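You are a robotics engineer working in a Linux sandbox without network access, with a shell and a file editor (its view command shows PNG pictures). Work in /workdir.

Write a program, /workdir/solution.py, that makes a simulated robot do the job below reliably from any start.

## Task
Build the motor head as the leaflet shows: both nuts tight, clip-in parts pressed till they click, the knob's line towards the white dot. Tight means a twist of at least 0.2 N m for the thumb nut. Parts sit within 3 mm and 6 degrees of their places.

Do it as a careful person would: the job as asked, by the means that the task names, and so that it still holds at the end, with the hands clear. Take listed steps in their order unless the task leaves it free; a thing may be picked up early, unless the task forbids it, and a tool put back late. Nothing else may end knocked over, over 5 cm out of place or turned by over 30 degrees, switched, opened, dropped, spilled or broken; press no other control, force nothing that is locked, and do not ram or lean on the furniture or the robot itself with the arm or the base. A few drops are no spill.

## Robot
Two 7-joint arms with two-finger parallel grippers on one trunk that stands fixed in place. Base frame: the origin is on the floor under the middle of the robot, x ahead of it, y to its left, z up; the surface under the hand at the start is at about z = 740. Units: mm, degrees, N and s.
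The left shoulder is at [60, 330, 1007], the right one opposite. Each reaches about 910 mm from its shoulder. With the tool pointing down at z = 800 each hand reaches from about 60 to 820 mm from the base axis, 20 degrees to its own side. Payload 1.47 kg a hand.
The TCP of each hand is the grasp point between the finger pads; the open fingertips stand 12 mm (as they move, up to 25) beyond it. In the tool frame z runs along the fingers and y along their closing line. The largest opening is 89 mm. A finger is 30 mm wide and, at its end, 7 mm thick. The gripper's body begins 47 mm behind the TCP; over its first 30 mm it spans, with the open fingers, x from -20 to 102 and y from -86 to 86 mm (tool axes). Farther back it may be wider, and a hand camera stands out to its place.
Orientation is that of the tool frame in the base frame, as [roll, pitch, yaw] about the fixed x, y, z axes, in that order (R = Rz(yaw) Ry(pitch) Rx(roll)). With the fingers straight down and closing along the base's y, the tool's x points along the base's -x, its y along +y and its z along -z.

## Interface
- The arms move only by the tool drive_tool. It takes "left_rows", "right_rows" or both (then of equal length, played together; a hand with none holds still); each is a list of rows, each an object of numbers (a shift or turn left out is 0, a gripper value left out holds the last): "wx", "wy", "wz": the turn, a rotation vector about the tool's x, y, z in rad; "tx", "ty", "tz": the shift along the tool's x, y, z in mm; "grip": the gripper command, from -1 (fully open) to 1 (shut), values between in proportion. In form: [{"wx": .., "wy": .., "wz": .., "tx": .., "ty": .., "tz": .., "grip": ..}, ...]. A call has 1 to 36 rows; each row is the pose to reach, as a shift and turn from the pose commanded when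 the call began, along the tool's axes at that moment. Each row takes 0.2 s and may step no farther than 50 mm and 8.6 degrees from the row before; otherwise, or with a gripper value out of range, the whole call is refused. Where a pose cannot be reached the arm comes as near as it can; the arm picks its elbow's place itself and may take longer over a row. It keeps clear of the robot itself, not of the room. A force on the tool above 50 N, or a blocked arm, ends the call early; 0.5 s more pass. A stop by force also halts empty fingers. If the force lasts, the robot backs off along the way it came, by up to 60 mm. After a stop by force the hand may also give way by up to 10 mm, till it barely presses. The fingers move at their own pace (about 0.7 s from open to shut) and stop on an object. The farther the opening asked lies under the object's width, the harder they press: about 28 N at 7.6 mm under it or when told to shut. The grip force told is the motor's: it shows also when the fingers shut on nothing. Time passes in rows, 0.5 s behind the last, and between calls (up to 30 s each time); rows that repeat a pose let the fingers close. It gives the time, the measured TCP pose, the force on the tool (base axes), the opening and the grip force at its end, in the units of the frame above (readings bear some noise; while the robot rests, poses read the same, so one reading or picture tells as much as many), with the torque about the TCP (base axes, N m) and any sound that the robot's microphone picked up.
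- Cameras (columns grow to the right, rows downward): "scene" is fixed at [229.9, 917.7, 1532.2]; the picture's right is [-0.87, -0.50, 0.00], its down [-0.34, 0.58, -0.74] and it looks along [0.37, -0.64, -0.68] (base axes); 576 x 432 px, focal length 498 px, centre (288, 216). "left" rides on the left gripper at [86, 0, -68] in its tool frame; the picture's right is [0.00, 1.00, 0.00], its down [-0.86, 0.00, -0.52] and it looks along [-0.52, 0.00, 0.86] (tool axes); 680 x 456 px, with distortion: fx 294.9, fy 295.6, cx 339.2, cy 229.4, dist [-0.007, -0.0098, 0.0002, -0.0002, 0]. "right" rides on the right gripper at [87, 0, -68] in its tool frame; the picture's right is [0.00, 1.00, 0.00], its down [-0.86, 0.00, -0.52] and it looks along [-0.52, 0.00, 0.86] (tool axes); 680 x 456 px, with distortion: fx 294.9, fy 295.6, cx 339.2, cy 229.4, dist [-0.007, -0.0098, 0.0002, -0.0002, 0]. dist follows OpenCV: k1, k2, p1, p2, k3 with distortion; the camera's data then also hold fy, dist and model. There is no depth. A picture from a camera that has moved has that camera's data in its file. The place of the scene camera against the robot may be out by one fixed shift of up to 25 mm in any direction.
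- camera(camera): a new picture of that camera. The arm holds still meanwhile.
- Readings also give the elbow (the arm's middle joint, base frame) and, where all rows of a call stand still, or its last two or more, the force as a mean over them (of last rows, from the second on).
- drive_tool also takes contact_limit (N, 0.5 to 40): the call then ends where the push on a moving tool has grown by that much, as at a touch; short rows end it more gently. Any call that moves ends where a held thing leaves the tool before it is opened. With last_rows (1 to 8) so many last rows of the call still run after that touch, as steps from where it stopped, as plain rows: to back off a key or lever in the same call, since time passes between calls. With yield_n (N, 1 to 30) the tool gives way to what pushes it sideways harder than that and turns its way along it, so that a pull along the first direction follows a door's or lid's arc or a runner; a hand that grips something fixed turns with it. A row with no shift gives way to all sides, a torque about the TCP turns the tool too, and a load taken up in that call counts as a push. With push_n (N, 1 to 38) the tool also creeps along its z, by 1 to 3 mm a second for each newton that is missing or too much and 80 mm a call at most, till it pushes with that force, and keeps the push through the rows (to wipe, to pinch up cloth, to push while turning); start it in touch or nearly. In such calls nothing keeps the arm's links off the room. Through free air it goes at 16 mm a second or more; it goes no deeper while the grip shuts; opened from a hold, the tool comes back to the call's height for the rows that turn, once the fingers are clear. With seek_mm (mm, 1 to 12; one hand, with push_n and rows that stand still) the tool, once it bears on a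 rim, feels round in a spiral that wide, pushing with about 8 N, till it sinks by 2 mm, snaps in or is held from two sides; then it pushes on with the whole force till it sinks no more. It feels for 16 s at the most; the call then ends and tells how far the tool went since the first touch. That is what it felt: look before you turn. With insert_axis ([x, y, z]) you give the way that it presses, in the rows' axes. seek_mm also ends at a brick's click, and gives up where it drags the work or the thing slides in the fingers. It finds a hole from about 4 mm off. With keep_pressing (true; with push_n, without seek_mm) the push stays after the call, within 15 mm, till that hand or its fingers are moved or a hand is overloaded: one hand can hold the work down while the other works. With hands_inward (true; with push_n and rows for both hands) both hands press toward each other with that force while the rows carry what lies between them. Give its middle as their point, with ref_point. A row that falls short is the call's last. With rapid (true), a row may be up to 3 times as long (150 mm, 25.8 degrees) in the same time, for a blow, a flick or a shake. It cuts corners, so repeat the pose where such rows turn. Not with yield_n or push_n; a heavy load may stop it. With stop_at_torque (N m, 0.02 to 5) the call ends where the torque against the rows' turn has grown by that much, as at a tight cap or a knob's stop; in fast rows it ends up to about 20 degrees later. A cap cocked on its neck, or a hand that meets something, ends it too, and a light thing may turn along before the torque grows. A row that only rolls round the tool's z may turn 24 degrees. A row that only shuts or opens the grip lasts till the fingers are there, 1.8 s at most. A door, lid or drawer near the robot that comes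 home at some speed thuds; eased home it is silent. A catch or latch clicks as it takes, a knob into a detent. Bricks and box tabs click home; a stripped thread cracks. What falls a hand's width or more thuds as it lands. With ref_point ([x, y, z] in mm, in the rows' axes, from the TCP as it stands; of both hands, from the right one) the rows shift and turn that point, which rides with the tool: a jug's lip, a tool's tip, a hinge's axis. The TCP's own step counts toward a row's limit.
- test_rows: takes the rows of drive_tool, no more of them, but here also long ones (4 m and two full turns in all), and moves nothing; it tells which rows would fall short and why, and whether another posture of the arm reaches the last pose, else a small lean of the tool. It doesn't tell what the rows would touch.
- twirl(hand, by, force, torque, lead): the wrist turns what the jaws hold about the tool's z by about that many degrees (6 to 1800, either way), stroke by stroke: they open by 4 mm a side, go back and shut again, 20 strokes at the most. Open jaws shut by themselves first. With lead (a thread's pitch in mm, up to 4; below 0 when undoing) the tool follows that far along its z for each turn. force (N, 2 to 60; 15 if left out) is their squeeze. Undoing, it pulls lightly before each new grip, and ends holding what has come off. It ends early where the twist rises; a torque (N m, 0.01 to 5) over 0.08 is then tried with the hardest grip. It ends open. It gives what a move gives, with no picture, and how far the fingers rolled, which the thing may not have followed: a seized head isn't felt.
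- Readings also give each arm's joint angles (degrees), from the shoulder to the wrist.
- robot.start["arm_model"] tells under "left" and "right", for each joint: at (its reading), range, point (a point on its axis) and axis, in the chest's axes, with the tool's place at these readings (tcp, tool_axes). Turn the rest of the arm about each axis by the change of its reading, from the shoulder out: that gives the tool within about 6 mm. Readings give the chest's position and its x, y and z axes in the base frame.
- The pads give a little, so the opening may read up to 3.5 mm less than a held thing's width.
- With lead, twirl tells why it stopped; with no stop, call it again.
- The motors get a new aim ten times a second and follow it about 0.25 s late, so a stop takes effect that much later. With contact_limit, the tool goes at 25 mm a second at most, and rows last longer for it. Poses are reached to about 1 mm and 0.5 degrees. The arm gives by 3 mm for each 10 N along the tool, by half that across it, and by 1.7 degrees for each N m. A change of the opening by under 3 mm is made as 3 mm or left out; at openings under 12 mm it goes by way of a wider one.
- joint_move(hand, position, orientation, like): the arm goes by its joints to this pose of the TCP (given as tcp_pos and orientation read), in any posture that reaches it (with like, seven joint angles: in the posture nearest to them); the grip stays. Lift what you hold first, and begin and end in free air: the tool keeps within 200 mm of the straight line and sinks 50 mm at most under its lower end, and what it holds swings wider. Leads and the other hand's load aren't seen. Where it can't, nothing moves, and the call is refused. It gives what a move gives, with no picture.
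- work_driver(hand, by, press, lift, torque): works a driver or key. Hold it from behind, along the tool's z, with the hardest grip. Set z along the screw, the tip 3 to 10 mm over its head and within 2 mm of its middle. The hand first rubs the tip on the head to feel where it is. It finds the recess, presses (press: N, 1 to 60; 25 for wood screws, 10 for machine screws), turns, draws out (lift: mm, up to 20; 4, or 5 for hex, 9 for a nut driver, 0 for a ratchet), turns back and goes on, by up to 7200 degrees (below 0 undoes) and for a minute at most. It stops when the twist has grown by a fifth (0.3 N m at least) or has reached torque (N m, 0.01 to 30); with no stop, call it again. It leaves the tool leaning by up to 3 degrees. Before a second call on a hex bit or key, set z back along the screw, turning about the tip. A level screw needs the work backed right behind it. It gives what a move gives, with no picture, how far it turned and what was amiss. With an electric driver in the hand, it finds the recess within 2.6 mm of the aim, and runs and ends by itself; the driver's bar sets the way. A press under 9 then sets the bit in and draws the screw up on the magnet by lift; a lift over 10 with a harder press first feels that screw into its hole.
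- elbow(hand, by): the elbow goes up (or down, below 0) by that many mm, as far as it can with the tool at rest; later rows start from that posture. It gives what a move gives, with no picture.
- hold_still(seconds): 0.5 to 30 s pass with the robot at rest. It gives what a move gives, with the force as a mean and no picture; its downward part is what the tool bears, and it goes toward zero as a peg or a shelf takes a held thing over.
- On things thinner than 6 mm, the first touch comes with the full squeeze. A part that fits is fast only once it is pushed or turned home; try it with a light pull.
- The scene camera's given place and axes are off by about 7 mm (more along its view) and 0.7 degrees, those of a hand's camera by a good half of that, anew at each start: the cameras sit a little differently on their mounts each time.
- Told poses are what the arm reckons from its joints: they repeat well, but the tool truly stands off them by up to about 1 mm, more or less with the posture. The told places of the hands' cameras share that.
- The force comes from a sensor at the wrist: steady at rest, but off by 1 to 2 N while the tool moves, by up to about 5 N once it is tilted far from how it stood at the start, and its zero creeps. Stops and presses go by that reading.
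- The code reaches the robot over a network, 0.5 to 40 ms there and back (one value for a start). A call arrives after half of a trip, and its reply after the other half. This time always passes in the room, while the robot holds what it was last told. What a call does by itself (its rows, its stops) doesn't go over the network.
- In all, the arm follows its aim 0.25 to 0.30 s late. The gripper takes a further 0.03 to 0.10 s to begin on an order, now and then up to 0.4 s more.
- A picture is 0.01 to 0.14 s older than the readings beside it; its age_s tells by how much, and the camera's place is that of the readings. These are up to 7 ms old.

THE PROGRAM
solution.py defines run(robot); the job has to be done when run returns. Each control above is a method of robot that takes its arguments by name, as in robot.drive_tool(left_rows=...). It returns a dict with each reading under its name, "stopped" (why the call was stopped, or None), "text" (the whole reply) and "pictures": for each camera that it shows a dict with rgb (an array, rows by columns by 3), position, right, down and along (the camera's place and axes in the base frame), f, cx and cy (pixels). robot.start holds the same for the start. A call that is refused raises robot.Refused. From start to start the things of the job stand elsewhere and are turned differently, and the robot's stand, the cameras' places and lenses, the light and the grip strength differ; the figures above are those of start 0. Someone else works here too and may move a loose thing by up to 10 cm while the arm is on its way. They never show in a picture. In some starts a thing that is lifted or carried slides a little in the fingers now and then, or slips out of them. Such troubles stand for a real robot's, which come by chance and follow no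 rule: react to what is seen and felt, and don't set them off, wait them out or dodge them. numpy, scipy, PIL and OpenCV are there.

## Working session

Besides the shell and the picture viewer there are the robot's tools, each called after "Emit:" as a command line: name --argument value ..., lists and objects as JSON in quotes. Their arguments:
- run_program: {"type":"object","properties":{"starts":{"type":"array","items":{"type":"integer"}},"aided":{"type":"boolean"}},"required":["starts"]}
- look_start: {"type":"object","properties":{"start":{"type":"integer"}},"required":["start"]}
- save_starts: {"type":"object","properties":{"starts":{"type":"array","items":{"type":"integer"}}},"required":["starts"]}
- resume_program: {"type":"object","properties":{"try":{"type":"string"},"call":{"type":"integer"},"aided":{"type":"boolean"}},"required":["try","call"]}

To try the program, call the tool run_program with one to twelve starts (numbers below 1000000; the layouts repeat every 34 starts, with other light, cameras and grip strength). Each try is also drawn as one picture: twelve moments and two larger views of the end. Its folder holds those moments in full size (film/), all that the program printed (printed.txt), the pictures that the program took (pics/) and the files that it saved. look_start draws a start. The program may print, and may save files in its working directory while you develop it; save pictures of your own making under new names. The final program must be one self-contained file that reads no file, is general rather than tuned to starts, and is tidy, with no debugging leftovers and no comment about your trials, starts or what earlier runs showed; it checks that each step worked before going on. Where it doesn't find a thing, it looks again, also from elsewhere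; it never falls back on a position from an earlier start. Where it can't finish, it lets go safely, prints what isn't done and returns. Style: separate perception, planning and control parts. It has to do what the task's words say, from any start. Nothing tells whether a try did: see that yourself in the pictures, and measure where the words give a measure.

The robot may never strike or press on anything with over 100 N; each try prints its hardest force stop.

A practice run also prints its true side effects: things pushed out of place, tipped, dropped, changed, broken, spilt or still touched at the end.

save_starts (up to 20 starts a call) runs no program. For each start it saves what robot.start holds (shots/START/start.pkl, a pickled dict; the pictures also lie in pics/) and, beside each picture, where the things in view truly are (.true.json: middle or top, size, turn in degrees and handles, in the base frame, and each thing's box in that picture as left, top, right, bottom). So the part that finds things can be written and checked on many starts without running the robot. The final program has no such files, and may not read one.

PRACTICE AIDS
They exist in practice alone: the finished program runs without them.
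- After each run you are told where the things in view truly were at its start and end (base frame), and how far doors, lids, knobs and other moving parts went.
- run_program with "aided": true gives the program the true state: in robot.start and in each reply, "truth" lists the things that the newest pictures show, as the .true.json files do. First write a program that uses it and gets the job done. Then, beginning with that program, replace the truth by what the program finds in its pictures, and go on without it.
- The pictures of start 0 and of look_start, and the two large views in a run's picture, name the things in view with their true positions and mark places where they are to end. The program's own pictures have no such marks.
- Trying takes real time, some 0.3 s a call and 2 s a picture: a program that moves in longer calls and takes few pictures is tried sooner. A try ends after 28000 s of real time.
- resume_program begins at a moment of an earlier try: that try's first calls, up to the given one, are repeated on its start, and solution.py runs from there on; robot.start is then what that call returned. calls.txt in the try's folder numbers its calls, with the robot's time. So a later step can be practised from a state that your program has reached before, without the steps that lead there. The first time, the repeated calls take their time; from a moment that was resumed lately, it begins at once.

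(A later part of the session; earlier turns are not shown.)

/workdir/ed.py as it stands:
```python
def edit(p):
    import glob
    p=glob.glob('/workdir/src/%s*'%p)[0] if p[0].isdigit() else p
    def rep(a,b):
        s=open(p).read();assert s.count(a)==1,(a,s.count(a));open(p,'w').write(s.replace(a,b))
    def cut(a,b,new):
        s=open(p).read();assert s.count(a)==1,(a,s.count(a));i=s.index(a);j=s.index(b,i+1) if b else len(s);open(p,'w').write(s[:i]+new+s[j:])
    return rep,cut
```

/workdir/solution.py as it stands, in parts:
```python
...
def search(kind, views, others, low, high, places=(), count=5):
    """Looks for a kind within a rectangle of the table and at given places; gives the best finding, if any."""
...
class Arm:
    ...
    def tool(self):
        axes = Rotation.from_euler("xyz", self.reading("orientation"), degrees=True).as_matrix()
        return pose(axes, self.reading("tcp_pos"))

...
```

```bash
cd /workdir && ls && cat build.py && wc -l src/* && grep -n "def persist" -A45 src/60_job*
```

```text
base.py
build.py
cal.pkl
dev.py
devtail.py
ed.py
exp1.py
exp2.py
exp3.py
exp4.py
exph.py
fit12.pkl
kin.py
lg.sh
m.py
meas.py
mfit.py
pics
py
runs
shots
show.sh
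sm.py
solution.py
src
src_ctx4
src_ctx9
start0
sweep.py
t_fam.py
t_felt.py
t_head.py
t_hold.py
t_kin.py
t_mount.py
t_peck.py
t_plan.py
t_rest.py
t_show.py
t_stuck.py
t_survey.py
t_why.py
util.py
v
worlds
worlds_old
import glob,sys,re,ast
src=''.join(open(f).read() for f in sorted(glob.glob('/workdir/src/*.py')))
if sys.argv[1:]==['final']:
    src=re.sub(r'(?m)^ *trace\(.*\)\n','',src);assert 'trace' not in src
else:
    src="import os;os.environ['OMP_NUM_THREADS']='1';os.environ['OPENBLAS_NUM_THREADS']='1'\n"+src+open('/workdir/devtail.py').read()
    if sys.argv[1:] and sys.argv[-1].startswith('stop'): src=src.replace('STOP = None','STOP = '+sys.argv.pop()[4:])
    if sys.argv[1:]:
        run=glob.glob('runs/'+sys.argv[1]+'*')[0];n=int(sys.argv[2]);src=src.replace('RESUME = None','RESUME = %r'%((run,n),))
        import pickle;print(run,'call',pickle.load(open(f'{run}/step{n:02d}.pkl','rb'))['calls'])
ast.parse(src);open('/workdir/solution.py','w').write(src)
   295 src/10_geometry.py
   310 src/20_catalogue.py
   755 src/30_perception.py
   786 src/40_planning.py
   271 src/50_control.py
   450 src/60_job.py
  2867 total
405:    def persist(self, action, *arguments):
406-        """Tries an action till it works, with a fresh look after each setback; tells whether it did work."""
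407-        self.doubts.clear()
408-        self.world.failures.clear()
409-        self.forget_clicks()
410-        place = None
411-        for _ in range(ATTEMPTS):
412-            try:
413-                if place is not None:
414-                    self.recover(place)
415-                    place = None
416-                action(*arguments)
417-                return True
418-            except Setback as setback:
419-                print(f"Setback: {setback}.")
420-                trace("SETBACK", setback, self)
421-                self.doubts["any"] += 1
422-                self.stirred = True
423-                self.world.failures.append((self.arm.hand, self.arm.errand))
424-                if place is None:
425-                    place = self.arm.tool[:3, 3] if setback.place is None else setback.place
426-        return False
427-
428-    def withdraw(self):
429-        if self.arm.part:
430-            self.empty_hand()
431-        self.use(None)
432-
433-    def build(self):
434-        """Works through the steps; gives those that aren't done."""
435-        steps = list(STEPS[len(self.world.seats):])
436-        while steps and (self.world.table or self.persist(self.survey)):
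437-            trace("step", len(STEPS) - len(steps), self)
438-            if self.stirred:
439-                self.persist(self.make_room)
440-                self.stirred = False
441-            if not self.persist(self.fit, *steps[0]):
442-                break
443-            steps.pop(0)
444-        self.persist(self.withdraw)
445-        return steps
446-
447-
448-def run(robot):
449-    left = Job(robot).build()
450-    print("Not done: " + ", ".join(kind.name for kind, _, _ in left) + "." if left else "The motor head is built.")
```

```bash
cd /workdir && cat src/60_job*
```

```text
# ======================================================================================
# The job
# ======================================================================================

# Where each camera stands for the first look round, where on the table it looks, and the bearing of the picture's top.
SURVEY = {
    "left": (((430, 120, 1060), (600, 180), -140), ((620, 0, 1120), (620, 60), -100), ((610, 180, 1130), (620, 180), 0),
             ((760, 430, 1110), (720, 430), 0), ((600, 680, 1110), (620, 620), 40), ((640, 400, 1120), (620, 330), 90),
             ((440, 500, 1100), (540, 500), 120)),
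    "right": (((430, -200, 1060), (600, -150), 130), ((640, -20, 1120), (620, -60), 90), ((600, -100, 1130), (600, -60), 0),
              ((760, -230, 1110), (760, -230), 0), ((620, -400, 1110), (640, -330), -70),
              ((440, -330, 1100), (540, -300), -110)),
}

ATTEMPTS = 12      # at each step
MOVES = 8          # of parts in one attempt
SEATED = 1.5       # how far above its seat a part may be felt
NUT_TORQUE = 0.35  # N m

# The parts whose pose in the fingers a picture tells well, if it bears out that share of their edges.
PLAIN_IN_HAND = {COVER: 0.65, MOTOR: 0.55, GASKET: 0.55}


class Job:
    """Works through the leaflet."""

    def __init__(self, robot):
        self.world, readings = World(), dict(robot.start)
        self.arms = {hand: Arm(robot, hand, readings, self.world) for hand in HANDS}
        self.arm, self.transfer = self.arms["left"], None
        self.doubts, self.bad_spots, self.dragged, self.stirred = collections.Counter(), [], np.zeros(3), True

    def use(self, hand):
        """Gives an arm the table to itself, and parks the other; with no hand, both."""
        for other in self.arms.values():
            if other.hand != hand and distance(other.tool, parking_pose(other.hand)) > 20:
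                other.rise()
                other.travel(parking_pose(other.hand))
        self.arm = self.arms.get(hand, self.arm)
        return self.arm

    @property
    def clicked(self):
        """Whether a click has been heard since the part was last brought to its seat."""
        return any(arm.clicks for arm in self.arms.values())

    def forget_clicks(self):
        for arm in self.arms.values():
            arm.clicks = 0

    def doubt(self, reason, place=None, times=2):
        """Raises a setback on a sign that may be false, but only the first few times in a step."""
        self.doubts[reason] += 1
        if self.doubts[reason] <= times:
            raise Setback(reason, place)

    # ---- Looking ----

    def look_round(self):
        views = []
        for hand, stations in SURVEY.items():
            arm = self.use(hand)
            arm.grip(OPEN)
            arm.rise()
            for eye, target, bearing in stations:
                arm.travel(looking_pose(eye, (*target, TABLE_TOP), bearing))
                views.append(arm.look())
        return views

    def survey(self):
        self.world.survey(self.look_round())

    def inspect(self, place, wanted=()):
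        """Looks at a place from three sides, and brings what is known of it up to date."""
        world, point = self.world, np.array([*place[:2], TABLE_TOP])
        arm, views = self.use(nearest_hand(point)), []
        point[2] += max(arm.relief().lift(point[None], 12), 0) / 2
        arm.grip(OPEN)
        for side in 50 * sum(self.doubts.values()) + np.arange(0, 360, 120):
            tool = viewpoint(arm.hand, point, side, arm.relief(), arm.joints)
            if tool is not None:
                arm.travel(tool)
                views.append(arm.look())
        world.review(views, point, wanted)
        for part in world.loose():
            if apart(part.centre, point) < 25 and part.kind.shape.radius < 100 and len(world.showing(part, views)) > 1:
                world.reconsider(part, views)

    def seek(self, kind):
        """The loose parts of a kind, or the deck. If none is known, it is looked for all over and on top of things."""
        def known():
            return [thing for thing in self.world.of(kind) if thing not in self.world.seats]
        if not known():
            self.world.review(self.look_round())
        for thing in [thing for large in (DECK, COVER, MOTOR, RACK) for thing in self.world.of(large)]:
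            if not known():
                self.inspect(thing.centre, [kind])
        if not known():
            raise Setback(f"the {kind.name} wasn't found")
        return known()

    def watch(self, thing, view):
        """Brings a thing's pose up to date by a picture; gives how far it was off."""
        known = thing.centre
        if not self.world.track(thing, [view]):
            raise Setback(f"the {thing.kind.name} isn't where it was", known)
        return apart(thing.centre, known)

    def check_hold(self, view):
        """Makes sure by a picture that the part lies in the fingers as it did."""
        arm, part = self.arm, self.arm.part
        found = self.world.seen_in_hand(part, view)
        change = outline_change(view, part, found.thing)
        trace("hold", self, found, change)
        if found.support > PLAIN_IN_HAND.get(part.kind, 1) and change < (6 if found.support > 0.72 else 3):
            part.pose, arm.part_in_hand = found.thing.pose, inverse(arm.tool) @ found.thing.pose
        elif found.support > 0.5 and change > 1.9 or abs(arm.width - arm.held_width) > 3 or part.kind is COVER:
            self.doubt(f"the {part.kind.name} has slid in the fingers", times=3)
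        if part.kind is KNOB:
            face_pointer(part, [view])
            arm.part_in_hand = inverse(arm.tool) @ part.pose

    # ---- Handling ----

    def reach(self, transfer):
        """Brings the open fingers round a part; gives the tool's pose there, or None if the part lies otherwise."""
        arm, part = self.use(transfer.hand), transfer.part
        grasp = inverse(part.pose) @ transfer.take

        def as_planned():
            return distance(part.pose @ grasp, transfer.take) < 6 and angle_between(part.pose @ grasp, transfer.take) < 8
        arm.grip(OPEN)
        way, view = arm.hover(transfer.take), arm.look()
        for thing in self.world.gone(view):
            self.doubt(f"the {thing.kind.name} has been moved", thing.centre)
        self.watch(part, view)
        if not as_planned():
            return None
        tool, narrowing = part.pose @ grasp, np.linspace(transfer.grip.openings[1], OPEN, 6)
        height = max(40, hand_lift(relief_without(self.world), tool[:3, :3], tool[:3, 3], narrowing, ROOMY) + 10)
        arm.descend(way, shift(z=height) @ tool)
        if self.watch(part, arm.look()) > 3.5:
            self.doubt(f"the {part.kind.name} isn't lying as it seemed to", part.centre, 1)
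        if not as_planned():
            arm.rise()
            return None
        tool = part.pose @ grasp
        arm.grip(transfer.grip.openings[1])
        arm.settle(shift(z=height) @ tool)
        if arm.feel(shift(z=4) @ tool, 5, step=5) or arm.feel(tool, 5) and distance(arm.tool, tool) > 2:
            raise Setback(f"the hand met something on its way to the {part.kind.name}", part.centre)
        return tool

    def put_down(self, place):
        """Sets the held part down on the table."""
        arm, part = self.arm, self.arm.part
        tool = place @ inverse(arm.part_in_hand)
        self.bad_spots.append((moved(place, part.kind.shape.centre), 50))
        early = 24 + 10 * self.doubts["any"]
        arm.descend(arm.hover(tool), shift(z=early) @ tool)
        arm.feel(shift(z=5) @ tool, 3, step=3) or arm.feel(shift(z=-12) @ tool, 3)
        if arm.tool[2, 3] > tool[2, 3] + 4:
            arm.feel(tool, 7)
        off = abs(arm.tool[2, 3] - tool[2, 3])
        trace("set down", arm.tool[2, 3] - tool[2, 3])
        self.bad_spots.pop()
        arm.part, part.pose = None, place
        arm.leave(self.transfer.grip)
        if off > 4 or self.transfer.grip.patch is None or not part.kind.is_resting(place):
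            self.inspect(part.centre)

    def line_up(self, base, seat):
        """Brings the held part over its seat by what the camera shows; gives the tool's pose for the part's seat."""
        arm, kind = self.arm, self.arm.part.kind

        def seated():
            return base.pose @ seat @ inverse(arm.part_in_hand)

        def check():
            view = arm.look()
            if kind is not COVER and self.watch(base, view) > 8:
                self.doubt(f"the {base.kind.name} has been moved", base.centre)
            self.check_hold(view)
        way = arm.hover(seated())
        check()
        arm.descend(way, shift(z=kind.entry + 25) @ seated())
        check()
        return seated()

    def insert(self, base, seat):
        """Feels for the way into the held part's seat, and lowers it as far as the hand has room."""
        arm, kind = self.arm, self.arm.part.kind
        tool = self.line_up(base, seat)
        self.forget_clicks()
        gap = release_gap(arm.relief(), tool, self.transfer.grip, kind)
        if gap is None:
            raise Setback(f"the {kind.name} lies badly in the fingers")
        bottom, inside, misses = gap or -3, max(kind.entry - kind.lead_in, gap + 0.5), []

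        def height():
            return arm.tool[2, 3] - tool[2, 3]
        arm.settle(shift(z=kind.entry + 20) @ tool)
        if arm.feel(shift(z=kind.entry + 6) @ tool, 3.5, step=3):
            raise Setback(f"the {kind.name} met something above its place")
        for _ in range(kind.feels):
            aim = shift(*next_offset(kind, misses)) @ tool
            if misses:
                arm.move(shift(z=3) @ arm.aim, shift(z=misses[-1][1] + 3) @ aim, step=3)
            arm.feel(shift(z=bottom) @ aim, kind.touch, step=0.3 * kind.touch)
            offset = arm.tool[:3, 3] - tool[:3, 3]
            trace("peck", kind.name, aim, tool, offset, gap)
            shove = 36 if kind.tight else 10 if kind.push >= 30 and len(misses) > 3 else 0
            if shove and offset[2] >= inside and promising(kind, offset[2], misses):
                arm.press(shove, lambda: height() < inside - 1.5)
                if height() >= inside and not kind.tight:
                    arm.wriggle()
                trace("shoved", height())
            if height() < inside:
                break
            misses.append(((offset + aim[:3, 3] - tool[:3, 3]) * (0.5, 0.5, 0), offset[2]))
        else:
            raise Setback(f"the {kind.name} didn't go into its place")
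        if height() > gap + 1:
            arm.feel(shift(z=bottom - 3 - height()) @ arm.aim, 3 * kind.touch)
        trace("lowered", kind.name, height())
        if kind.tight and offset[2] < 2 and not self.clicked:
            arm.turn_over()
            raise Setback(f"the {kind.name} is upside down")

    def carry_out(self, transfer):
        """Moves a part as planned; tells whether it did, or has only seen that the plan has to be made anew."""
        part, base = transfer.part, transfer.base
        seat = base and inverse(base.pose) @ transfer.place
        trace("transfer", transfer)
        if base and part.kind is COVER:
            self.preview(transfer)
        tool = self.reach(transfer)
        if tool is None:
            return False
        arm, self.transfer = self.arm, transfer
        arm.take(part, transfer.grip, tool, part.kind.squeeze if base else max(part.kind.squeeze, 3))
        arm.rise(20)
        if base is None:
            self.put_down(transfer.place)
            return True
        self.insert(base, seat)
        if part.kind is NUT:
            arm.tighten(NUT_TORQUE)
        arm.part, part.pose = None, base.pose @ levelled(seat)
        arm.leave(transfer.grip)
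        return True

    def preview(self, transfer):
        """Looks at a base with the empty hand, as the hand will stand there with a part that hides it."""
        arm, tool = self.use(transfer.hand), transfer.place @ inverse(transfer.part.pose) @ transfer.take
        arm.grip(OPEN)
        arm.hover(tool)
        if self.watch(transfer.base, arm.look()) > 8:
            self.doubt(f"the {transfer.base.kind.name} has been moved", transfer.base.centre)

    def slide(self, move):
        """Slides the deck or a part over what it lies on."""
        arm, thing = self.use(move.hand), move.thing
        grasp = inverse(thing.pose) @ move.take
        trace("slide", thing.kind.name, move.way)
        arm.grip(OPEN)
        way = arm.hover(move.take)
        if self.watch(thing, arm.look()) > 5:
            raise Setback(f"the {thing.kind.name} has been moved", thing.centre)
        arm.grip(move.opening)
        arm.descend(way, pose(move.take[:3, :3], moved(thing.pose, grasp[:3, 3])))
        arm.grip(0)
        start = arm.tool[:3, 3]
        arm.feel(shift(*move.way + 2 * unit(move.way)) @ arm.aim, move.force, step=3)
        arm.follow([arm.tool], 3)
        gone = (arm.tool[:3, 3] - start) * (1, 1, 0)
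        self.dragged = self.dragged + gone * (thing.kind is DECK)
        self.world.place(thing, shift(*gone) @ thing.pose)
        arm.grip(move.opening)
        arm.rise(25)
        self.inspect(thing.centre)

    def press_home(self, part, seat):
        """Feels with the fingertips how high a part stands, and presses it till it is down and a clip has clicked."""
        kind, relief = part.kind, relief_without(self.world, part)
        point = moved(seat, (*kind.push_point, kind.shape.high[2]))
        tools = {hand: pressing_pose(hand, point, kind.push_opening, relief, self.arms[hand].joints) for hand in HANDS}
        hands = [hand for hand in HANDS if tools[hand] is not None]
        if not hands:
            raise Setback(f"the {kind.name} can't be reached to press it", point)
        arm = self.use(max(hands, key=lambda hand: lean(tools[hand]) + 5 * (hand == self.arm.hand)))
        error = np.median(arm.height_errors)
        tool = shift(z=error) @ tools[arm.hand]
        arm.grip(kind.push_opening)
        near = shift(z=kind.entry + 4) @ tool
        arm.descend(arm.hover(tool), near)
        arm.settle(near)

        def height():
            return arm.tool[2, 3] - tool[2, 3]
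        for last in (False, False, True):
            touched = arm.feel(shift(z=-6) @ tool, 3)
            felt = height()
            trace("felt", kind.name, felt, self.clicked)
            down = touched and -3.3 < felt < SEATED + 1.2 * (self.clicked or self.doubts["any"] > 2)
            entered = touched and felt < kind.entry - (0 if kind.tight else 1.5)
            if down and (self.clicked or not kind.clips) or last or not entered:
                break
            arm.press(kind.push, lambda: self.clicked if kind.clips else height() < 0.5)
            arm.move(shift(z=3) @ arm.aim, step=3)
        if down and kind.tight:
            arm.press(38)
        arm.rise(20)
        if not down:
            part.pose = shift(z=max(felt, 0)) @ seat if touched else part.pose
            raise Setback(f"the {kind.name} isn't seated", point)
        if kind.tight and not self.clicked:
            part.pose = seat @ kind.reversal()
            raise Setback(f"the {kind.name} is upside down", point)
        if kind.clips and not self.clicked:
            self.doubt(f"the {kind.name} hasn't clicked", point, 2)
        elif kind.clips and not kind.tight:
            arm.height_errors.append(error + felt)

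    def check_seat(self, part, base, seat):
        """Makes sure by a picture that a part which isn't pressed lies in its place."""
        arm = self.arm
        arm.grip(OPEN)
        view = arm.look()
        if part.kind is not COVER:
            self.watch(base, view)
        self.watch(part, view)
        aside, _, angle = misfit(part, base.pose @ seat)
        trace("lies", part.kind.name, aside, angle)
        if aside > 2.4 or angle > 5:
            self.doubt(f"the {part.kind.name} lies off its place", part.centre, 3)

    # ---- The steps ----

    def make_room(self):
        """Brings the deck within reach, and takes parts away from where they would be boxed in."""
        deck = self.seek(DECK)[0]
        for _ in range(MOVES):
            move = next_chore(self.world, deck, self.dragged)
            if move is None:
                break
            self.slide(move) if isinstance(move, Slide) else self.carry_out(move)

    def bring(self, kind, base, seat):
        """Brings a part of a kind into a seat, unless one is there already that needs only pressing; gives the part."""
        part = lodged(self.world, kind, base.pose @ seat)
        self.doubts["lodged"] += part is not None
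        if part and (self.doubts["lodged"] % 3 or self.clicked):
            grasp = next(plan_grasps(self.world, part, base), None) if kind is NUT else None
            if grasp and self.reach(grasp) is not None:
                self.arm.tighten(NUT_TORQUE)
                self.arm.rise(25)
            return part
        for _ in range(MOVES):
            if kind is COVER:
                self.inspect(self.seek(kind)[0].centre)
            parts = [part] if part in self.world.things else self.seek(kind)
            move = next_move(self.world, parts, base, seat)
            if move is None:
                self.make_room()
                raise Setback(f"no way was found to move the {kind.name}", parts[0].centre)
            if isinstance(move, Slide):
                self.slide(move)
            elif self.carry_out(move) and move.base is base:
                return move.part
        raise Setback(f"the {kind.name} didn't come to lie as planned")

    def fit(self, kind, base_kind, seat):
        """One attempt at a step of the leaflet."""
        base = (self.world.of(base_kind) or self.seek(base_kind))[0]
        part = self.bring(kind, base, seat)
        if kind.push:
            self.press_home(part, base.pose @ seat)
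        if kind in (GASKET, MOUNT, COVER, KNOB):
            self.check_seat(part, base, seat)
        self.world.seats[part] = seat
        trace("after", part, self, base.pose @ seat)

    def empty_hand(self):
        """Takes the hand up, and puts what it holds down on the table."""
        arm = self.arm
        arm.aim = arm.tool
        arm.rise(15)
        if arm.part:
            place = plan_set_down(self.world, self.transfer, inverse(arm.part_in_hand), self.bad_spots)
            self.put_down(self.transfer.take @ arm.part_in_hand if place is None else place)

    def recover(self, place):
        """Empties the hand, and finds out anew where things are: about a place, and where any have been lost."""
        self.empty_hand()
        visited = []
        while self.world.table and place is not None and len(visited) < 4:
            self.inspect(place)
            visited.append(place)
            place = next((thing.centre for thing in self.world.lost()
                          if all(apart(thing.centre, other) > NEARBY for other in visited)), None)

    def persist(self, action, *arguments):
        """Tries an action till it works, with a fresh look after each setback; tells whether it did work."""
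        self.doubts.clear()
        self.world.failures.clear()
        self.forget_clicks()
        place = None
        for _ in range(ATTEMPTS):
            try:
                if place is not None:
                    self.recover(place)
                    place = None
                action(*arguments)
                return True
            except Setback as setback:
                print(f"Setback: {setback}.")
                trace("SETBACK", setback, self)
                self.doubts["any"] += 1
                self.stirred = True
                self.world.failures.append((self.arm.hand, self.arm.errand))
                if place is None:
                    place = self.arm.tool[:3, 3] if setback.place is None else setback.place
        return False

    def withdraw(self):
        if self.arm.part:
            self.empty_hand()
        self.use(None)

    def build(self):
        """Works through the steps; gives those that aren't done."""
        steps = list(STEPS[len(self.world.seats):])
        while steps and (self.world.table or self.persist(self.survey)):
            trace("step", len(STEPS) - len(steps), self)
            if self.stirred:
                self.persist(self.make_room)
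                self.stirred = False
            if not self.persist(self.fit, *steps[0]):
                break
            steps.pop(0)
        self.persist(self.withdraw)
        return steps


def run(robot):
    left = Job(robot).build()
    print("Not done: " + ", ".join(kind.name for kind, _, _ in left) + "." if left else "The motor head is built.")
```

```bash
cd /workdir && cat src/50_control*; cat devtail.py
```

```text
# ======================================================================================
# Control
# ======================================================================================

class Setback(Exception):
    """A step didn't go as planned, and has to be tried anew after a fresh look about a place (else under the hand)."""

    def __init__(self, reason, place=None):
        super().__init__(reason)
        self.place = place


class Refusal(Setback):
    """The robot refused a move."""


GIVE = np.array([0.35, 0.35, 0.5])  # mm by which the arm yields to each N, sideways and upwards


class Arm:
    """One arm with its gripper and its camera, and the part that it holds."""

    def __init__(self, robot, hand, readings, world):
        self.robot, self.hand, self.readings, self.world = robot, hand, readings, world
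        self.part, self.part_in_hand, self.held_width, self.asked_width = None, None, 0.0, self.width
        self.aim, self.errand, self.clicks = self.tool, self.tool, 0
        self.height_errors = [0.3]  # by how much it has felt parts too high that had clicked home

    def reading(self, name):
        return np.array(self.readings[f"{self.hand}_{name}"], float)

    @property
    def tool(self):
        axes = Rotation.from_euler("xyz", self.reading("orientation"), degrees=True).as_matrix()
        return pose(axes, self.reading("tcp_pos"))

    @property
    def joints(self):
        return self.reading("joint angles")

    @property
    def force(self):
        return self.reading("ft_force")

    @property
    def width(self):
        return float(self.reading("grip_width"))

    @property
    def opening(self):
        return int(np.clip(round(self.width), 0, 89))

    @property
    def load(self):
        """Points on the outside of the held part, in the tool frame."""
        return moved(self.part_in_hand, self.part.kind.shape.hull) if self.part else np.zeros((0, 3))

    def call(self, control, **arguments):
        height = self.tool[2, 3]
        try:
            reply = getattr(self.robot, control)(**arguments)
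        except self.robot.Refused as refusal:
            trace("REFUSED", control, refusal)
            raise Refusal(f"{control} was refused: {refusal}") from None
        self.readings.update(reply)
        self.clicks += bool(re.search(r"heard:.*(snap|click)", reply["text"]))
        if self.part:
            self.part.pose = self.tool @ self.part_in_hand
        trace("call", self, control, arguments, reply)
        if self.part:
            self.heed_slip("left the tool" in reply["text"])
        if "leant on" in reply["text"] and self.tool[2, 3] < height - 1:
            self.world.failures += [(self.hand, self.errand)] * 3
            raise Setback(f"the {self.hand} arm has touched something")
        return reply

    def heed_slip(self, told):
        """Raises a setback if the held part has gone or shifted. After a very light grip the opening doesn't tell which."""
        part, light = self.part, self.held_width < self.asked_width + 2
        if self.width < min(self.asked_width + 1, self.held_width - 2) or told and light:
            self.part, self.aim = None, self.tool
            self.world.lose(part)
            self.grip(min(self.held_width + FINGER_GAP, OPEN))
            raise Setback(f"the {part.kind.name} slipped out of the fingers")
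        if told:
            raise Setback(f"the {part.kind.name} has shifted in the fingers")

    def drive(self, rows, **options):
        return self.call("drive_tool", **{f"{self.hand}_rows": rows}, **options)

    def arrive(self, aim):
        """Notes the commanded pose, about which the measured one scatters, unless the tool stands well off it."""
        tool = self.tool
        self.aim = pose(aim[:3, :3] if angle_between(aim, tool) < 0.45 else tool[:3, :3],
                        aim[:3, 3] if distance(aim, tool) < 1.1 else tool[:3, 3])

    def follow(self, waypoints, step, **options):
        """Sends the commanded pose straight through poses, by that many mm a row; gives why it was stopped, if it was."""
        path = [self.aim]
        for goal in waypoints:
            start = path[-1]
            count = int(np.ceil(max(distance(start, goal) / step, angle_between(start, goal) / 6, 1)))
            path += [between(start, goal, (k + 1) / count) for k in range(count)]
        path.append(path[-1])
        for first in range(0, len(path) - 1, 36):
            leg = path[first:first + 37]
            changes = [inverse(leg[0]) @ goal for goal in leg[1:]]
            rows = [dict(zip(("tx", "ty", "tz", "wx", "wy", "wz"), map(float, [*c[:3, 3], *rotation_vector(c)])))
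                    for c in changes]
            stopped, self.aim = self.drive(rows, **options)["stopped"], leg[-1]
            if stopped:
                way = unit(leg[-1][:3, 3] - leg[0][:3, 3])
                self.aim = shift(*way * dot(way, self.tool[:3, 3] - self.aim[:3, 3])) @ self.aim
                return stopped
        return None

    def move(self, *waypoints, step=35.0):
        """Goes straight through poses in free air."""
        stopped = self.follow(waypoints, step)
        self.arrive(self.aim)
        if stopped:
            raise Setback(f"the {self.hand} arm was stopped: {stopped}")

    def feel(self, goal, limit, step=1.2):
        """Goes towards a pose till it is there or meets a force; tells whether it met one."""
        touched = bool(self.follow([goal], step, contact_limit=limit))
        if not touched:
            self.arrive(goal)
            if distance(self.tool, goal) > 4 + 0.6 * limit:
                raise Setback(f"the {self.hand} arm fell short")
        return touched

    def descend(self, way, goal):
        """Goes down a way to a pose in free air, heeding any touch."""
        if self.follow([rung for rung in way if rung[2, 3] > goal[2, 3] + 20] + [goal], 5, contact_limit=6):
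            raise Setback(f"the {self.hand} hand met something on its way down")
        self.arrive(goal)

    def press(self, most, done=lambda: False):
        """From a touch, bears straight down with a rising force till something is done, and eases off again.

        Under load the arm also swerves sideways, by as much as the force is; the aim is set off against that."""
        rest, touch = self.force, self.tool[:3, 3]
        for wanted in [force for force in (6, 12, 19, 26, 33, 40) if force < most] + [most]:
            force, here = self.force - rest, self.tool[:3, 3]
            swerve = (here - self.aim[:3, 3] - GIVE * force) * wanted / force[2] if force[2] > 3 else 0
            goal = (here if self.part else touch) - swerve
            goal[2] = self.aim[2, 3] + GIVE[2] * (force[2] - wanted)
            if self.follow([pose(self.aim[:3, :3], goal)], 1.2) or done():
                break
        self.follow([pose(self.aim[:3, :3], self.tool[:3, 3])], 3)

    def wriggle(self):
        """Turns the held part a little to and fro while bearing down lightly, and eases off again."""
        twists = np.array([(0, 0, -3.5, 0, 0, np.radians(angle)) for angle in (0, 1.5, 3, 3, 0, -1.5, -3, -3, 0)])
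        self.follow(twisted(self.aim, twists, self.part.centre), 1.2)
        self.follow([pose(self.aim[:3, :3], self.tool[:3, 3])], 3)

    def settle(self, goal, step=20.0):
        """Goes to a pose, and makes up for what it is still off."""
        for _ in range(3):
            if distance(self.aim, goal) < 0.2 and angle_between(self.aim, goal) < 0.1:
                return
            self.move(goal, step=step)
        if distance(self.tool, goal) > 2.5 or angle_between(self.tool, goal) > 1.5:
            raise Setback(f"the {self.hand} arm fell short")

    def grip(self, opening):
        if opening != self.asked_width:
            self.asked_width = opening
            self.drive([{"grip": float(np.clip(1 - 2 * opening / OPEN, -1, 1))}] * 2)

    def relief(self):
        return relief_without(self.world, self.part)

    def rise(self, slowly=0):
        """Goes straight up to the height of travel, slowly for the first so many mm."""
        if slowly:
            self.move(shift(z=slowly) @ self.aim, step=6)
        rungs, _ = ladder(self.hand, self.tool, self.opening, self.load, self.relief(), self.joints)
        if distance(rungs[0], rungs[-1]) > 5:
            self.move(*rungs[1:], step=25)

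    def travel(self, tool, joints=None):
        """Goes from one pose at the height of travel to another."""
        relief = self.relief()
        joints = posture_for(self.hand, tool, relief) if joints is None else joints
        stages = None if joints is None else route(self.hand, self.joints, joints, self.opening, self.load, relief)
        if stages is None:
            raise Setback(f"the {self.hand} arm has no safe way there")
        for stage, goal in zip(stages, [*forward(self.hand, stages)[0][:-1], tool]):
            self.swing(goal, stage)

    def swing(self, tool, joints, splits=3):
        """One move by the joints. It is made in halves where the wrist is about straight, or where it is refused."""
        change, bends = np.abs(joints - self.joints), (joints[5], self.joints[5])
        if change.max() < 8 or not splits:
            self.move(tool)
            return
        if splits == 1 or change[4:].max() < 36 or min(bends) > 20 or max(bends) < -20:
            angles = roll_pitch_yaw(tool)
            try:
                stopped = self.call("joint_move", hand=self.hand, position=tool[:3, 3].tolist(),
                                    orientation=angles, like=joints.tolist())["stopped"]
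            except Refusal:
                pass
            else:
                self.arrive(tool)
                if stopped:
                    raise Setback(f"the {self.hand} arm was stopped: {stopped}")
                return
        middle = (self.joints + joints) / 2
        self.swing(forward(self.hand, middle)[0], middle, splits - 1)
        self.swing(tool, joints, splits - 1)

    def hover(self, tool):
        """Goes high above a pose; gives the way down to it."""
        self.errand = tool
        rungs, joints = ladder(self.hand, tool, self.opening, self.load, self.relief())
        if joints is None:
            raise Setback(f"the {self.hand} arm can't come down there")
        self.travel(rungs[-1], joints)
        return rungs[-2::-1]

    def look(self):
        picture = self.call("camera", camera=self.hand)["pictures"][self.hand]
        return View(picture, self.world.cameras[self.hand], Thing(hand_kind(self.opening), self.tool))

    def take(self, part, grip, tool, squeeze):
        """Shuts the fingers on a part, from about a pose that is right for it; they centre the part between them.

        A grip that must barely squeeze is taken anew till the opening is just right."""
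        wanted = max(grip.width - squeeze, 0)
        self.grip(wanted)
        for _ in range(6):
            if squeeze < 1 and abs(self.width - wanted) > 0.6:
                self.let_go(grip)
                self.grip(wanted)
        if not grip.width - (9 if wanted else 7) < self.width < grip.width + 2.5:
            self.let_go(grip)
            raise Setback(f"the fingers didn't close on the {part.kind.name}")
        off = (inverse(self.tool) @ tool)[:3, 3] * (1, 0, 1)
        self.part, self.part_in_hand, self.held_width = part, shift(*off) @ inverse(tool) @ part.pose, self.width

    def let_go(self, grip):
        self.part = None
        self.grip(grip.openings[1])

    def leave(self, grip):
        """Lets go of the part, and takes the hand up."""
        self.let_go(grip)
        if grip.way_out and lean(self.tool) < 165:
            self.move(self.aim @ shift(z=-grip.way_out), step=6)
        self.rise(25)

    def turn_over(self):
        """Notes that the held part's ends are the other way round."""
        self.part_in_hand = self.part_in_hand @ self.part.kind.reversal()
        self.part.pose = self.tool @ self.part_in_hand

    def tighten(self, torque):
        """Screws down the nut that is between the fingers."""
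        self.part, self.asked_width = None, OPEN / 2
        for _ in range(5):
            reply = self.call("twirl", hand=self.hand, by=1440, force=20, torque=torque, lead=1.0)
            self.aim = self.tool
            if "torque asked" in reply["text"]:
                return
        raise Setback("the nut didn't come tight")


# ---------------- dev tail ----------------
import pickle, time, os, traceback
cv2.setNumThreads(1)
np.set_printoptions(precision=2, suppress=True, linewidth=200)
_log = open('log.txt', 'a'); _n = {'calls': 0, 'img': 0, 't': 0}
KINDS = {k.name: k for k in list(globals().values()) if isinstance(k, Kind)}
def _w(*a): print(*a, file=_log, flush=True)
def _delta(a, b, frame=np.eye(4)):
    R = frame[:3, :3].T
    return 'd%s r%s' % (R @ (b.centre - a.centre), np.degrees(R @ rotation_vector(b.pose @ inverse(a.pose))))
def _img(v, things, tag):
    _n['img'] += 1; s = 1.5
    im = cv2.resize(v.image.astype(np.uint8)[..., ::-1], None, fx=s, fy=s, interpolation=cv2.INTER_CUBIC)
    for t in things:
        f = find_edges(v, t, 1)
        if f is not None:
            for p in (v.project(f[0])[0] + .5) * s - .5: cv2.circle(im, (int(p[0] * 8), int(p[1] * 8)), 5, (255, 255, 0), -1, cv2.LINE_AA, 3)
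    name = 'i%03d_%s' % (_n['img'], tag.replace(' ', '_').replace("'", ''))
    cv2.imwrite(name + '.jpg', im, [1, 88]); return name
def _state(W):
    return dict(cams={h: (c.offset, c.pivot, c.table_tone) for h, c in W.cameras.items()}, table=W.table and (W.table.low, W.table.high),
                things=[(t.kind.name, t.pose, W.seats.get(t)) for t in W.things])
def _restore(W, d):
    for h, c in d['cams'].items(): W.cameras[h].offset, W.cameras[h].pivot, W.cameras[h].table_tone = c
    W.table = Table(*d['table']); W.things = []
    for n, p, s in d['things']:
        W.things.append(Thing(KINDS[n], p))
        if s is not None: W.seats[W.things[-1]] = s
    order = [k for k, _, _ in STEPS]; W.seats = dict(sorted(W.seats.items(), key=lambda kv: order.index(kv[0].kind)))
NAMES = {'head deck': DECK, 'motor gasket': GASKET, 'built motor': MOTOR, 'motor mount': MOUNT, 'exhaust filter': FILTER, 'head cover': COVER, 'air filter pad': PAD, 'silencer block': SILENCER, 'cord post': POST, 'speed board': BOARD, 'round capacitor': CAPACITOR, 'square relay': RELAY, 'thumb nut': NUT, 'red rocker': ROCKER, 'pilot lens': LAMP, 'speed knob': KNOB, 'air grille': CAP, 'clip-in handle': HANDLE}
def _truth(job, part, held=False):
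    """logs (aided runs only) where the part and anything that differs from the model truly is"""
    if 'truth' not in job.arm.robot.start: return
    r = job.arm.robot.camera(camera='scene'); _n['calls'] += 1; W = job.world
    tr = r['truth']; tr = tr['things'] if isinstance(tr, dict) else tr
    deck = [x for x in tr if x['name'] == 'head deck']
    for x in tr:
        k = NAMES.get(x['name']); c = np.array(x.get('centre') or x.get('top'), float); ts = W.of(k) if k else []
        if not k: continue
        t = min(ts, key=lambda t: np.linalg.norm(t.centre - c), default=None)
        if held:
            if t is part: _w(' HELD', k.name, 'true-model in tool', (job.arm.tool[:3, :3].T @ (c - t.centre)).round(1), 'tilt %.0f/%.0f yaw %.1f/%.1f' % (x['tilt'], lean(t.pose), x['yaw'], heading(t.pose[:3, 0])))
        elif t is None or t is part or np.linalg.norm(t.centre - c) > 5:
            rel = turn(Z, -deck[0]['yaw'])[:3, :3] @ (c - deck[0]['centre']) + (0, 0, 78 - k.shape.centre[2]) if deck else c
            _w(' TRUE' if t is part else ' DIFF', k.name, c, 'in deck', rel.round(1), 'yaw %.1f tilt %.1f' % ((x['yaw'] - (deck[0]['yaw'] if deck else 0) + 180) % 360 - 180, x['tilt']), 'model off', t and (t.centre - c).round(1))
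class Halt(Exception): pass
def trace(tag, *a):
    if tag == 'call':
        arm, control, args, r = a; _n['calls'] += 1; _n['t'] = r.get('time', _n['t'])
        if control == 'camera':
            p = dict(r['pictures'][arm.hand]); p['rgb'] = cv2.imencode('.png', p['rgb'])[1]
            pickle.dump(dict(pic=p, hand=arm.hand, tool=arm.tool, opening=arm.opening, world=_state(arm.world), held=arm.part and arm.world.things.index(arm.part)), open('c%04d.pkl' % _n['calls'], 'wb'))
            _w('  #%d camera' % _n['calls']); return
        rows = args.get(arm.hand + '_rows'); x = ''
        if rows: x = '%dr %s' % (len(rows), ' '.join('%s=%.2f' % kv for kv in rows[-1].items() if abs(kv[1]) > .004 or kv[0] == 'grip')) + ' ' + ' '.join('%s=%s' % kv for kv in args.items() if 'rows' not in kv[0])
        if control == 'joint_move': x = 'dq%.0f' % np.abs(arm.joints - args['like']).max()
        extra = [l for l in r['text'].split('\n') if not re.match(r'(left|right)[_ ]|time|chest|truth', l) and "as much as was asked" not in l and "stops so far" not in l and l.strip()]
        _w('  #%d %.0fs %s %s %s p%s F%s w%.1f %s %s' % (_n['calls'], _n['t'], arm.hand[0], control[:5], x, arm.tool[:3, 3], arm.reading('ft_force'), arm.reading('grip_width'), 'STOP' if r['stopped'] else '', ' | '.join(extra)[:300]))
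    elif tag == 'track':
        t, f, views = a; _w(' track', t.kind.name, 'q%.1f s%.2f' % (f.quality, f.support), _delta(t, f.thing), _img(views[-1], [f.thing], t.kind.name))
    elif tag == 'hand':
        t, k, o, v = a; _w(' hand', t.kind.name, *['q%.1f s%.2f %s;' % (f.quality, f.support, _delta(t, f.thing, v.hand.pose)) for f in (k, o)], _img(v, [k.thing], 'hand'))
    elif tag == 'after':
        t, job, seat = a; _truth(job, t)
    elif tag == 'SETBACK':
        _w('SETBACK', str(a[0])[:200], 'call', _n['calls']); _truth(a[1], None)
    elif tag == 'peck':
        n, aim, tool, off, gap = a; R = turn(Z, 90 - heading(tool[:3, 1]))[:3, :3]
        _w(' peck', n, 'aim', (R @ (aim - tool)[:3, 3])[:2], 'at', R @ off, 'gap %.1f' % gap)
    elif tag == 'find':
        f = a[1]
        if f is None or f.quality < 3.2 or f.support < .55: _w(' find', a[0], f and 'q%.1f s%.2f %s' % (f.quality, f.support, f.thing.centre))
    elif tag == 'transfer':
        tr = a[0]; t = tr.part; put = tr.place @ inverse(t.pose) @ tr.take
        _w('TRANSFER', t.kind.name, t.centre, 'lean %.0f %s tilt %.0f>%.0f w%.0f%s to %s' % (lean(t.pose), tr.hand, 180 - lean(tr.take), 180 - lean(put), tr.grip.width, ' PINCH' if tr.grip.patch is None else '', tr.base.kind.name if tr.base else 'table %s' % tr.place[:3, 3]))
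    elif tag == 'gone':
        if a[2] > .15 * a[1] + 3: _w(' gone?', a[0].kind.name, a[1], a[2])
    elif tag == 'refind':
        f = a[1]; _w(' refind', a[0], f and 'q%.1f s%.2f %s lean %.0f %s' % (f.quality, f.support, f.thing.centre, lean(f.thing.pose), _img(a[2][0], [f.thing], 'refind')))
    elif tag == 'hold':
        job, f, change = a; _w(' hold', f.thing.kind.name, 'change %.2f s%.2f q%.1f dw%.1f' % (change, f.support, f.quality, job.arm.width - job.arm.held_width)); _truth(job, job.arm.part, True)
    elif tag == 'step':
        if a[0] == STOP: _w('STEP', a[0], 'stop call', _n['calls']); _truth(a[1], None); raise Halt()
        _w('STEP', a[0], STEPS[a[0]][0].name, 'call', _n['calls'], 'sim %.0f cpu %.0f' % (_n['t'], time.process_time()))
        pickle.dump(dict(_state(a[1].world), calls=_n['calls']), open('step%02d.pkl' % a[0], 'wb'))
    else: _w(' ' + tag, *[round(float(x), 2) if isinstance(x, (float, np.floating)) else x for x in a])
RESUME = None
STOP = None
def run(robot):
    job = Job(robot)
    try:
        if RESUME:
            d = pickle.load(open('/workdir/%s/step%02d.pkl' % RESUME, 'rb')); _restore(job.world, d); _n['calls'] = d['calls']
            job.arms['left'].call('hold_still', seconds=0.5); job.stirred = RESUME[1] == 0
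        left = job.build(); print('left', len(left)); _w('LEFT', len(left)); _truth(job, None)
    except Halt: pass
    except Exception: _w(traceback.format_exc()); raise
    finally: _w('END sim %.0f cpu %.0f' % (_n['t'], time.process_time()))
```

```bash
cd /workdir && nproc && head -40 src/10_geometry.py && ./py - <<'E'
from ed import edit
rep,cut=edit('60')
rep('''            except Setback as setback:
                print(f"Setback: {setback}.")''','''            except (Setback, ValueError) as setback:
                print(f"Setback: {setback}.")''')
rep('''                if place is None:
                    place = self.arm.tool[:3, 3] if setback.place is None else setback.place
''','''                places = place, getattr(setback, "place", None), self.arm.tool[:3, 3]
                place = next(known for known in places if known is not None)
''')
E
./py build.py final && ./py -m pyflakes solution.py 2>&1 | head; ./py - <<'E'
import ast,re,collections
src=open('/workdir/solution.py').read()
t=ast.parse(src)
words=collections.Counter(re.findall(r'[A-Za-z_]\w*',src))
for n in ast.walk(t):
    if isinstance(n,(ast.FunctionDef,ast.ClassDef)) and words[n.name]<2: print('unused def',n.name)
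    if isinstance(n,(ast.Import,ast.ImportFrom)):
        for a in n.names:
            if words[(a.asname or a.name).split('.')[0]]<2: print('unused import',a.name)
    if isinstance(n,ast.FunctionDef):
        st={x.id for x in ast.walk(n) if isinstance(x,ast.Name) and isinstance(x.ctx,ast.Store)}|{a.arg for a in n.args.args}
        ld={x.id for x in ast.walk(n) if isinstance(x,ast.Name) and isinstance(x.ctx,ast.Load)}
        u=st-ld-{'_','self'}
        if u: print('unused local',n.name,u)
for n in t.body:
    if isinstance(n,ast.Assign):
        for x in ast.walk(n):
            if isinstance(x,ast.Name) and isinstance(x.ctx,ast.Store) and words[x.id]<2: print('unused global',x.id)
attrs=collections.Counter(n.attr for n in ast.walk(t) if isinstance(n,ast.Attribute) and isinstance(n.ctx,ast.Load))
for n in ast.walk(t):
    if isinstance(n,ast.Attribute) and isinstance(n.ctx,ast.Store) and not attrs[n.attr]: print('unused attr',n.attr)
print(len(src.splitlines()), max(map(len,src.splitlines())))
print([l for l in src.splitlines() if re.search(r'open\(|pickle|truth|os\.|start \d|trial|earlier run',l)])
E
```

```text
2
"""Builds the motor head of the leaflet with a two-armed robot.

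Parts of this file: geometry, the catalogue of parts, perception, planning, control and the job.
Lengths are in mm, angles in degrees, forces in N; a pose is a 4 x 4 matrix.
"""
import collections
import copy
import functools
import heapq
import itertools
import re
from dataclasses import dataclass, field, replace

import cv2
import numpy as np
from scipy import ndimage
from scipy.spatial.transform import Rotation

# ======================================================================================
# Geometry
# ======================================================================================

X, Y, Z = np.eye(3)


def pose(rotation=np.eye(3), position=(0, 0, 0)):
    matrix = np.eye(4)
    matrix[:3, :3], matrix[:3, 3] = rotation, position
    return matrix


def shift(x=0.0, y=0.0, z=0.0):
    return pose(position=(x, y, z))


def turn(axis, degrees):
    return pose(cv2.Rodrigues(np.radians(degrees) * np.asarray(axis, float))[0])


def inverse(matrix):
unused local trace {'seat'}
2961 412
["import os;os.environ['OMP_NUM_THREADS']='1';os.environ['OPENBLAS_NUM_THREADS']='1'", '        trials = nudged(poses[:, None], signs * steps[:, None]).reshape(-1, 4, 4)', '        gains = colour_gain(kind, trials, views, samples)[0].reshape(-1, len(signs))', 'import pickle, time, os, traceback', "_log = open('log.txt', 'a'); _n = {'calls': 0, 'img': 0, 't': 0}", 'def _truth(job, part, held=False):', "    if 'truth' not in job.arm.robot.start: return", "    tr = r['truth']; tr = tr['things'] if isinstance(tr, dict) else tr", "            pickle.dump(dict(pic=p, hand=arm.hand, tool=arm.tool, opening=arm.opening, world=_state(arm.world), held=arm.part and arm.world.things.index(arm.part)), open('c%04d.pkl' % _n['calls'], 'wb'))", '        extra = [l for l in r[\'text\'].split(\'\\n\')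 if not re.match(r\'(left|right)[_ ]|time|chest|truth\', l) and "as much as was asked" not in l and "stops so far" not in l and l.strip()]', '        t, job, seat = a; _truth(job, t)', "        _w('SETBACK', str(a[0])[:200], 'call', _n['calls']); _truth(a[1], None)", "        job, f, change = a; _w(' hold', f.thing.kind.name, 'change %.2f s%.2f q%.1f dw%.1f' % (change, f.support, f.quality, job.arm.width - job.arm.held_width)); _truth(job, job.arm.part, True)", "        if a[0] == STOP: _w('STEP', a[0], 'stop call', _n['calls']); _truth(a[1], None); raise Halt()", "        pickle.dump(dict(_state(a[1].world), calls=_n['calls']), open('step%02d.pkl' % a[0], 'wb'))", "            d = pickle.load(open('/workdir/%s/step%02d.pkl' % RESUME, 'rb')); _restore(job.world, d); _n['calls'] = d['calls']", "        left = job.build(); print('left', len(left)); _w('LEFT', len(left)); _truth(job, None)"]Traceback (most recent call last):
  File "/workdir/build.py", line 4, in <module>
    src=re.sub(r'(?m)^ *trace\(.*\)\n','',src);assert 'trace' not in src
                                                      ^^^^^^^^^^^^^^^^^^
AssertionError
```

```bash
cd /workdir && grep -n trace src/*.py | grep -vE '^[^:]*:[0-9]+: *trace\(.*\)$'
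```

```text
src/10_geometry.py:61:    cosine = (np.trace(a[:3, :3].T @ b[:3, :3]) - 1) / 2
```

```bash
cd /workdir && sed -i "s/assert 'trace' not in src/assert 'trace' not in src.replace('np.trace','')/" build.py && cat > lint.py <<'E'
import ast,re,collections
src=open('/workdir/solution.py').read()
t=ast.parse(src)
words=collections.Counter(re.findall(r'[A-Za-z_]\w*',src))
for n in ast.walk(t):
    if isinstance(n,(ast.FunctionDef,ast.ClassDef)) and words[n.name]<2: print('unused def',n.name)
    if isinstance(n,(ast.Import,ast.ImportFrom)):
        for a in n.names:
            if words[(a.asname or a.name).split('.')[0]]<2: print('unused import',a.name)
    if isinstance(n,ast.FunctionDef):
        st={x.id for x in ast.walk(n) if isinstance(x,ast.Name) and isinstance(x.ctx,ast.Store)}|{a.arg for a in n.args.args}
        ld={x.id for x in ast.walk(n) if isinstance(x,ast.Name) and isinstance(x.ctx,ast.Load)}
        u=st-ld-{'_','self'}
        if u: print('unused local',n.name,u)
for n in t.body:
    if isinstance(n,ast.Assign):
        for x in ast.walk(n):
            if isinstance(x,ast.Name) and isinstance(x.ctx,ast.Store) and words[x.id]<2: print('unused global',x.id)
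attrs=collections.Counter(n.attr for n in ast.walk(t) if isinstance(n,ast.Attribute) and isinstance(n.ctx,ast.Load))
for n in ast.walk(t):
    if isinstance(n,ast.Attribute) and isinstance(n.ctx,ast.Store) and not attrs[n.attr]: print('unused attr',n.attr)
print(len(src.splitlines()), max(map(len,src.splitlines())))
print([l for l in src.splitlines() if re.search(r'open\(|pickle|truth|os\.|start \d|earlier run',l)])
E
./py build.py final && ./py lint.py; grep -n -B2 -A2 "^ *trace(" src/30* src/40* | head -120
```

```text
unused def run
2846 131
[]
src/30_perception.py-613-            nests = [rack.pose @ place for rack, place in self.berths(kind, NESTS)]
src/30_perception.py-614-            findings = [search(kind, views, self.things, low, high, nests, 2 if kind.shape.radius > 100 else 5)]
src/30_perception.py:615:            trace("find", kind.name, findings[0])
src/30_perception.py-616-            if about and kind in about and kind.grips and not (findings[0] and findings[0].sure):
src/30_perception.py-617-                findings.append(self.look_about(kind, views, about[kind], 170))
--
src/30_perception.py-674-            other = max((judge(Thing(kind, start), views, reaches=WIDE) for start in starts), key=lambda f: f.support)
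src/30_perception.py-675-            best = other if other.support > best.support + 0.08 else best
src/30_perception.py:676:        trace("track", thing, best, views)
src/30_perception.py-677-        if best.support + 0.05 * np.clip(best.quality, 0, 4) < (0.5 if apart(best.thing.centre, thing.centre) < 1.5 else 0.62):
src/30_perception.py-678-            return False
--
src/30_perception.py-686-        for thing in self.base() + self.loose():
src/30_perception.py-687-            core = ndimage.binary_erosion((view.owner == id(thing)) & (view.shown < TABLE), iterations=2)
src/30_perception.py:688:            trace("gone", thing, core.sum(), view.bare[core].sum())
src/30_perception.py-689-            if view.bare[core].sum() > max(0.35 * core.sum(), 0.08 * apparent_area(thing, view), 8):
src/30_perception.py-690-                gone.append(thing)
--
src/30_perception.py-725-            aloft = search_aloft(kind, views, others, low, high)
src/30_perception.py-726-            best = aloft if best is None or aloft and aloft.weight > 1.1 * best.weight else best
src/30_perception.py:727:        trace("refind", kind.name, best, views)
src/30_perception.py-728-        return best if best and best.credible else None
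src/30_perception.py-729-
--
src/30_perception.py-733-        best = self.look_about(kind, views, part.centre, kind.shape.radius + 20, part)
src/30_perception.py-734-        known = judge(Thing(kind, part.pose), views, freedom=0.01 * PLANAR, reaches=(1.5, 1))
src/30_perception.py:735:        trace("known", known.weight, known.support, best and best.weight)
src/30_perception.py-736-        if best and best.weight > 1.08 * known.weight:
src/30_perception.py-737-            alike = [best.thing.pose] + [best.thing.pose @ kind.reversal()] * (kind.reversible or kind.tight)
--
src/30_perception.py-752-        other = max((judge(Thing(kind, start), [view], freedom=1.5 * freedom, reaches=WIDE)
src/30_perception.py-753-                     for start in (part.pose, slid)), key=lambda f: f.support)
src/30_perception.py:754:        trace("hand", part, kept, other, view)
src/30_perception.py-755-        return other if other.support > kept.support + (0.15 if other.gain > kept.gain else 0.35) else kept
--
src/40_planning.py-464-        if total < 4 * STOP_COST:
src/40_planning.py-465-            break
src/40_planning.py:466:    trace("plan", kind.name, total)
src/40_planning.py-467-    return link(part, start, best) if np.isfinite(total) else None
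src/40_planning.py-468-
```

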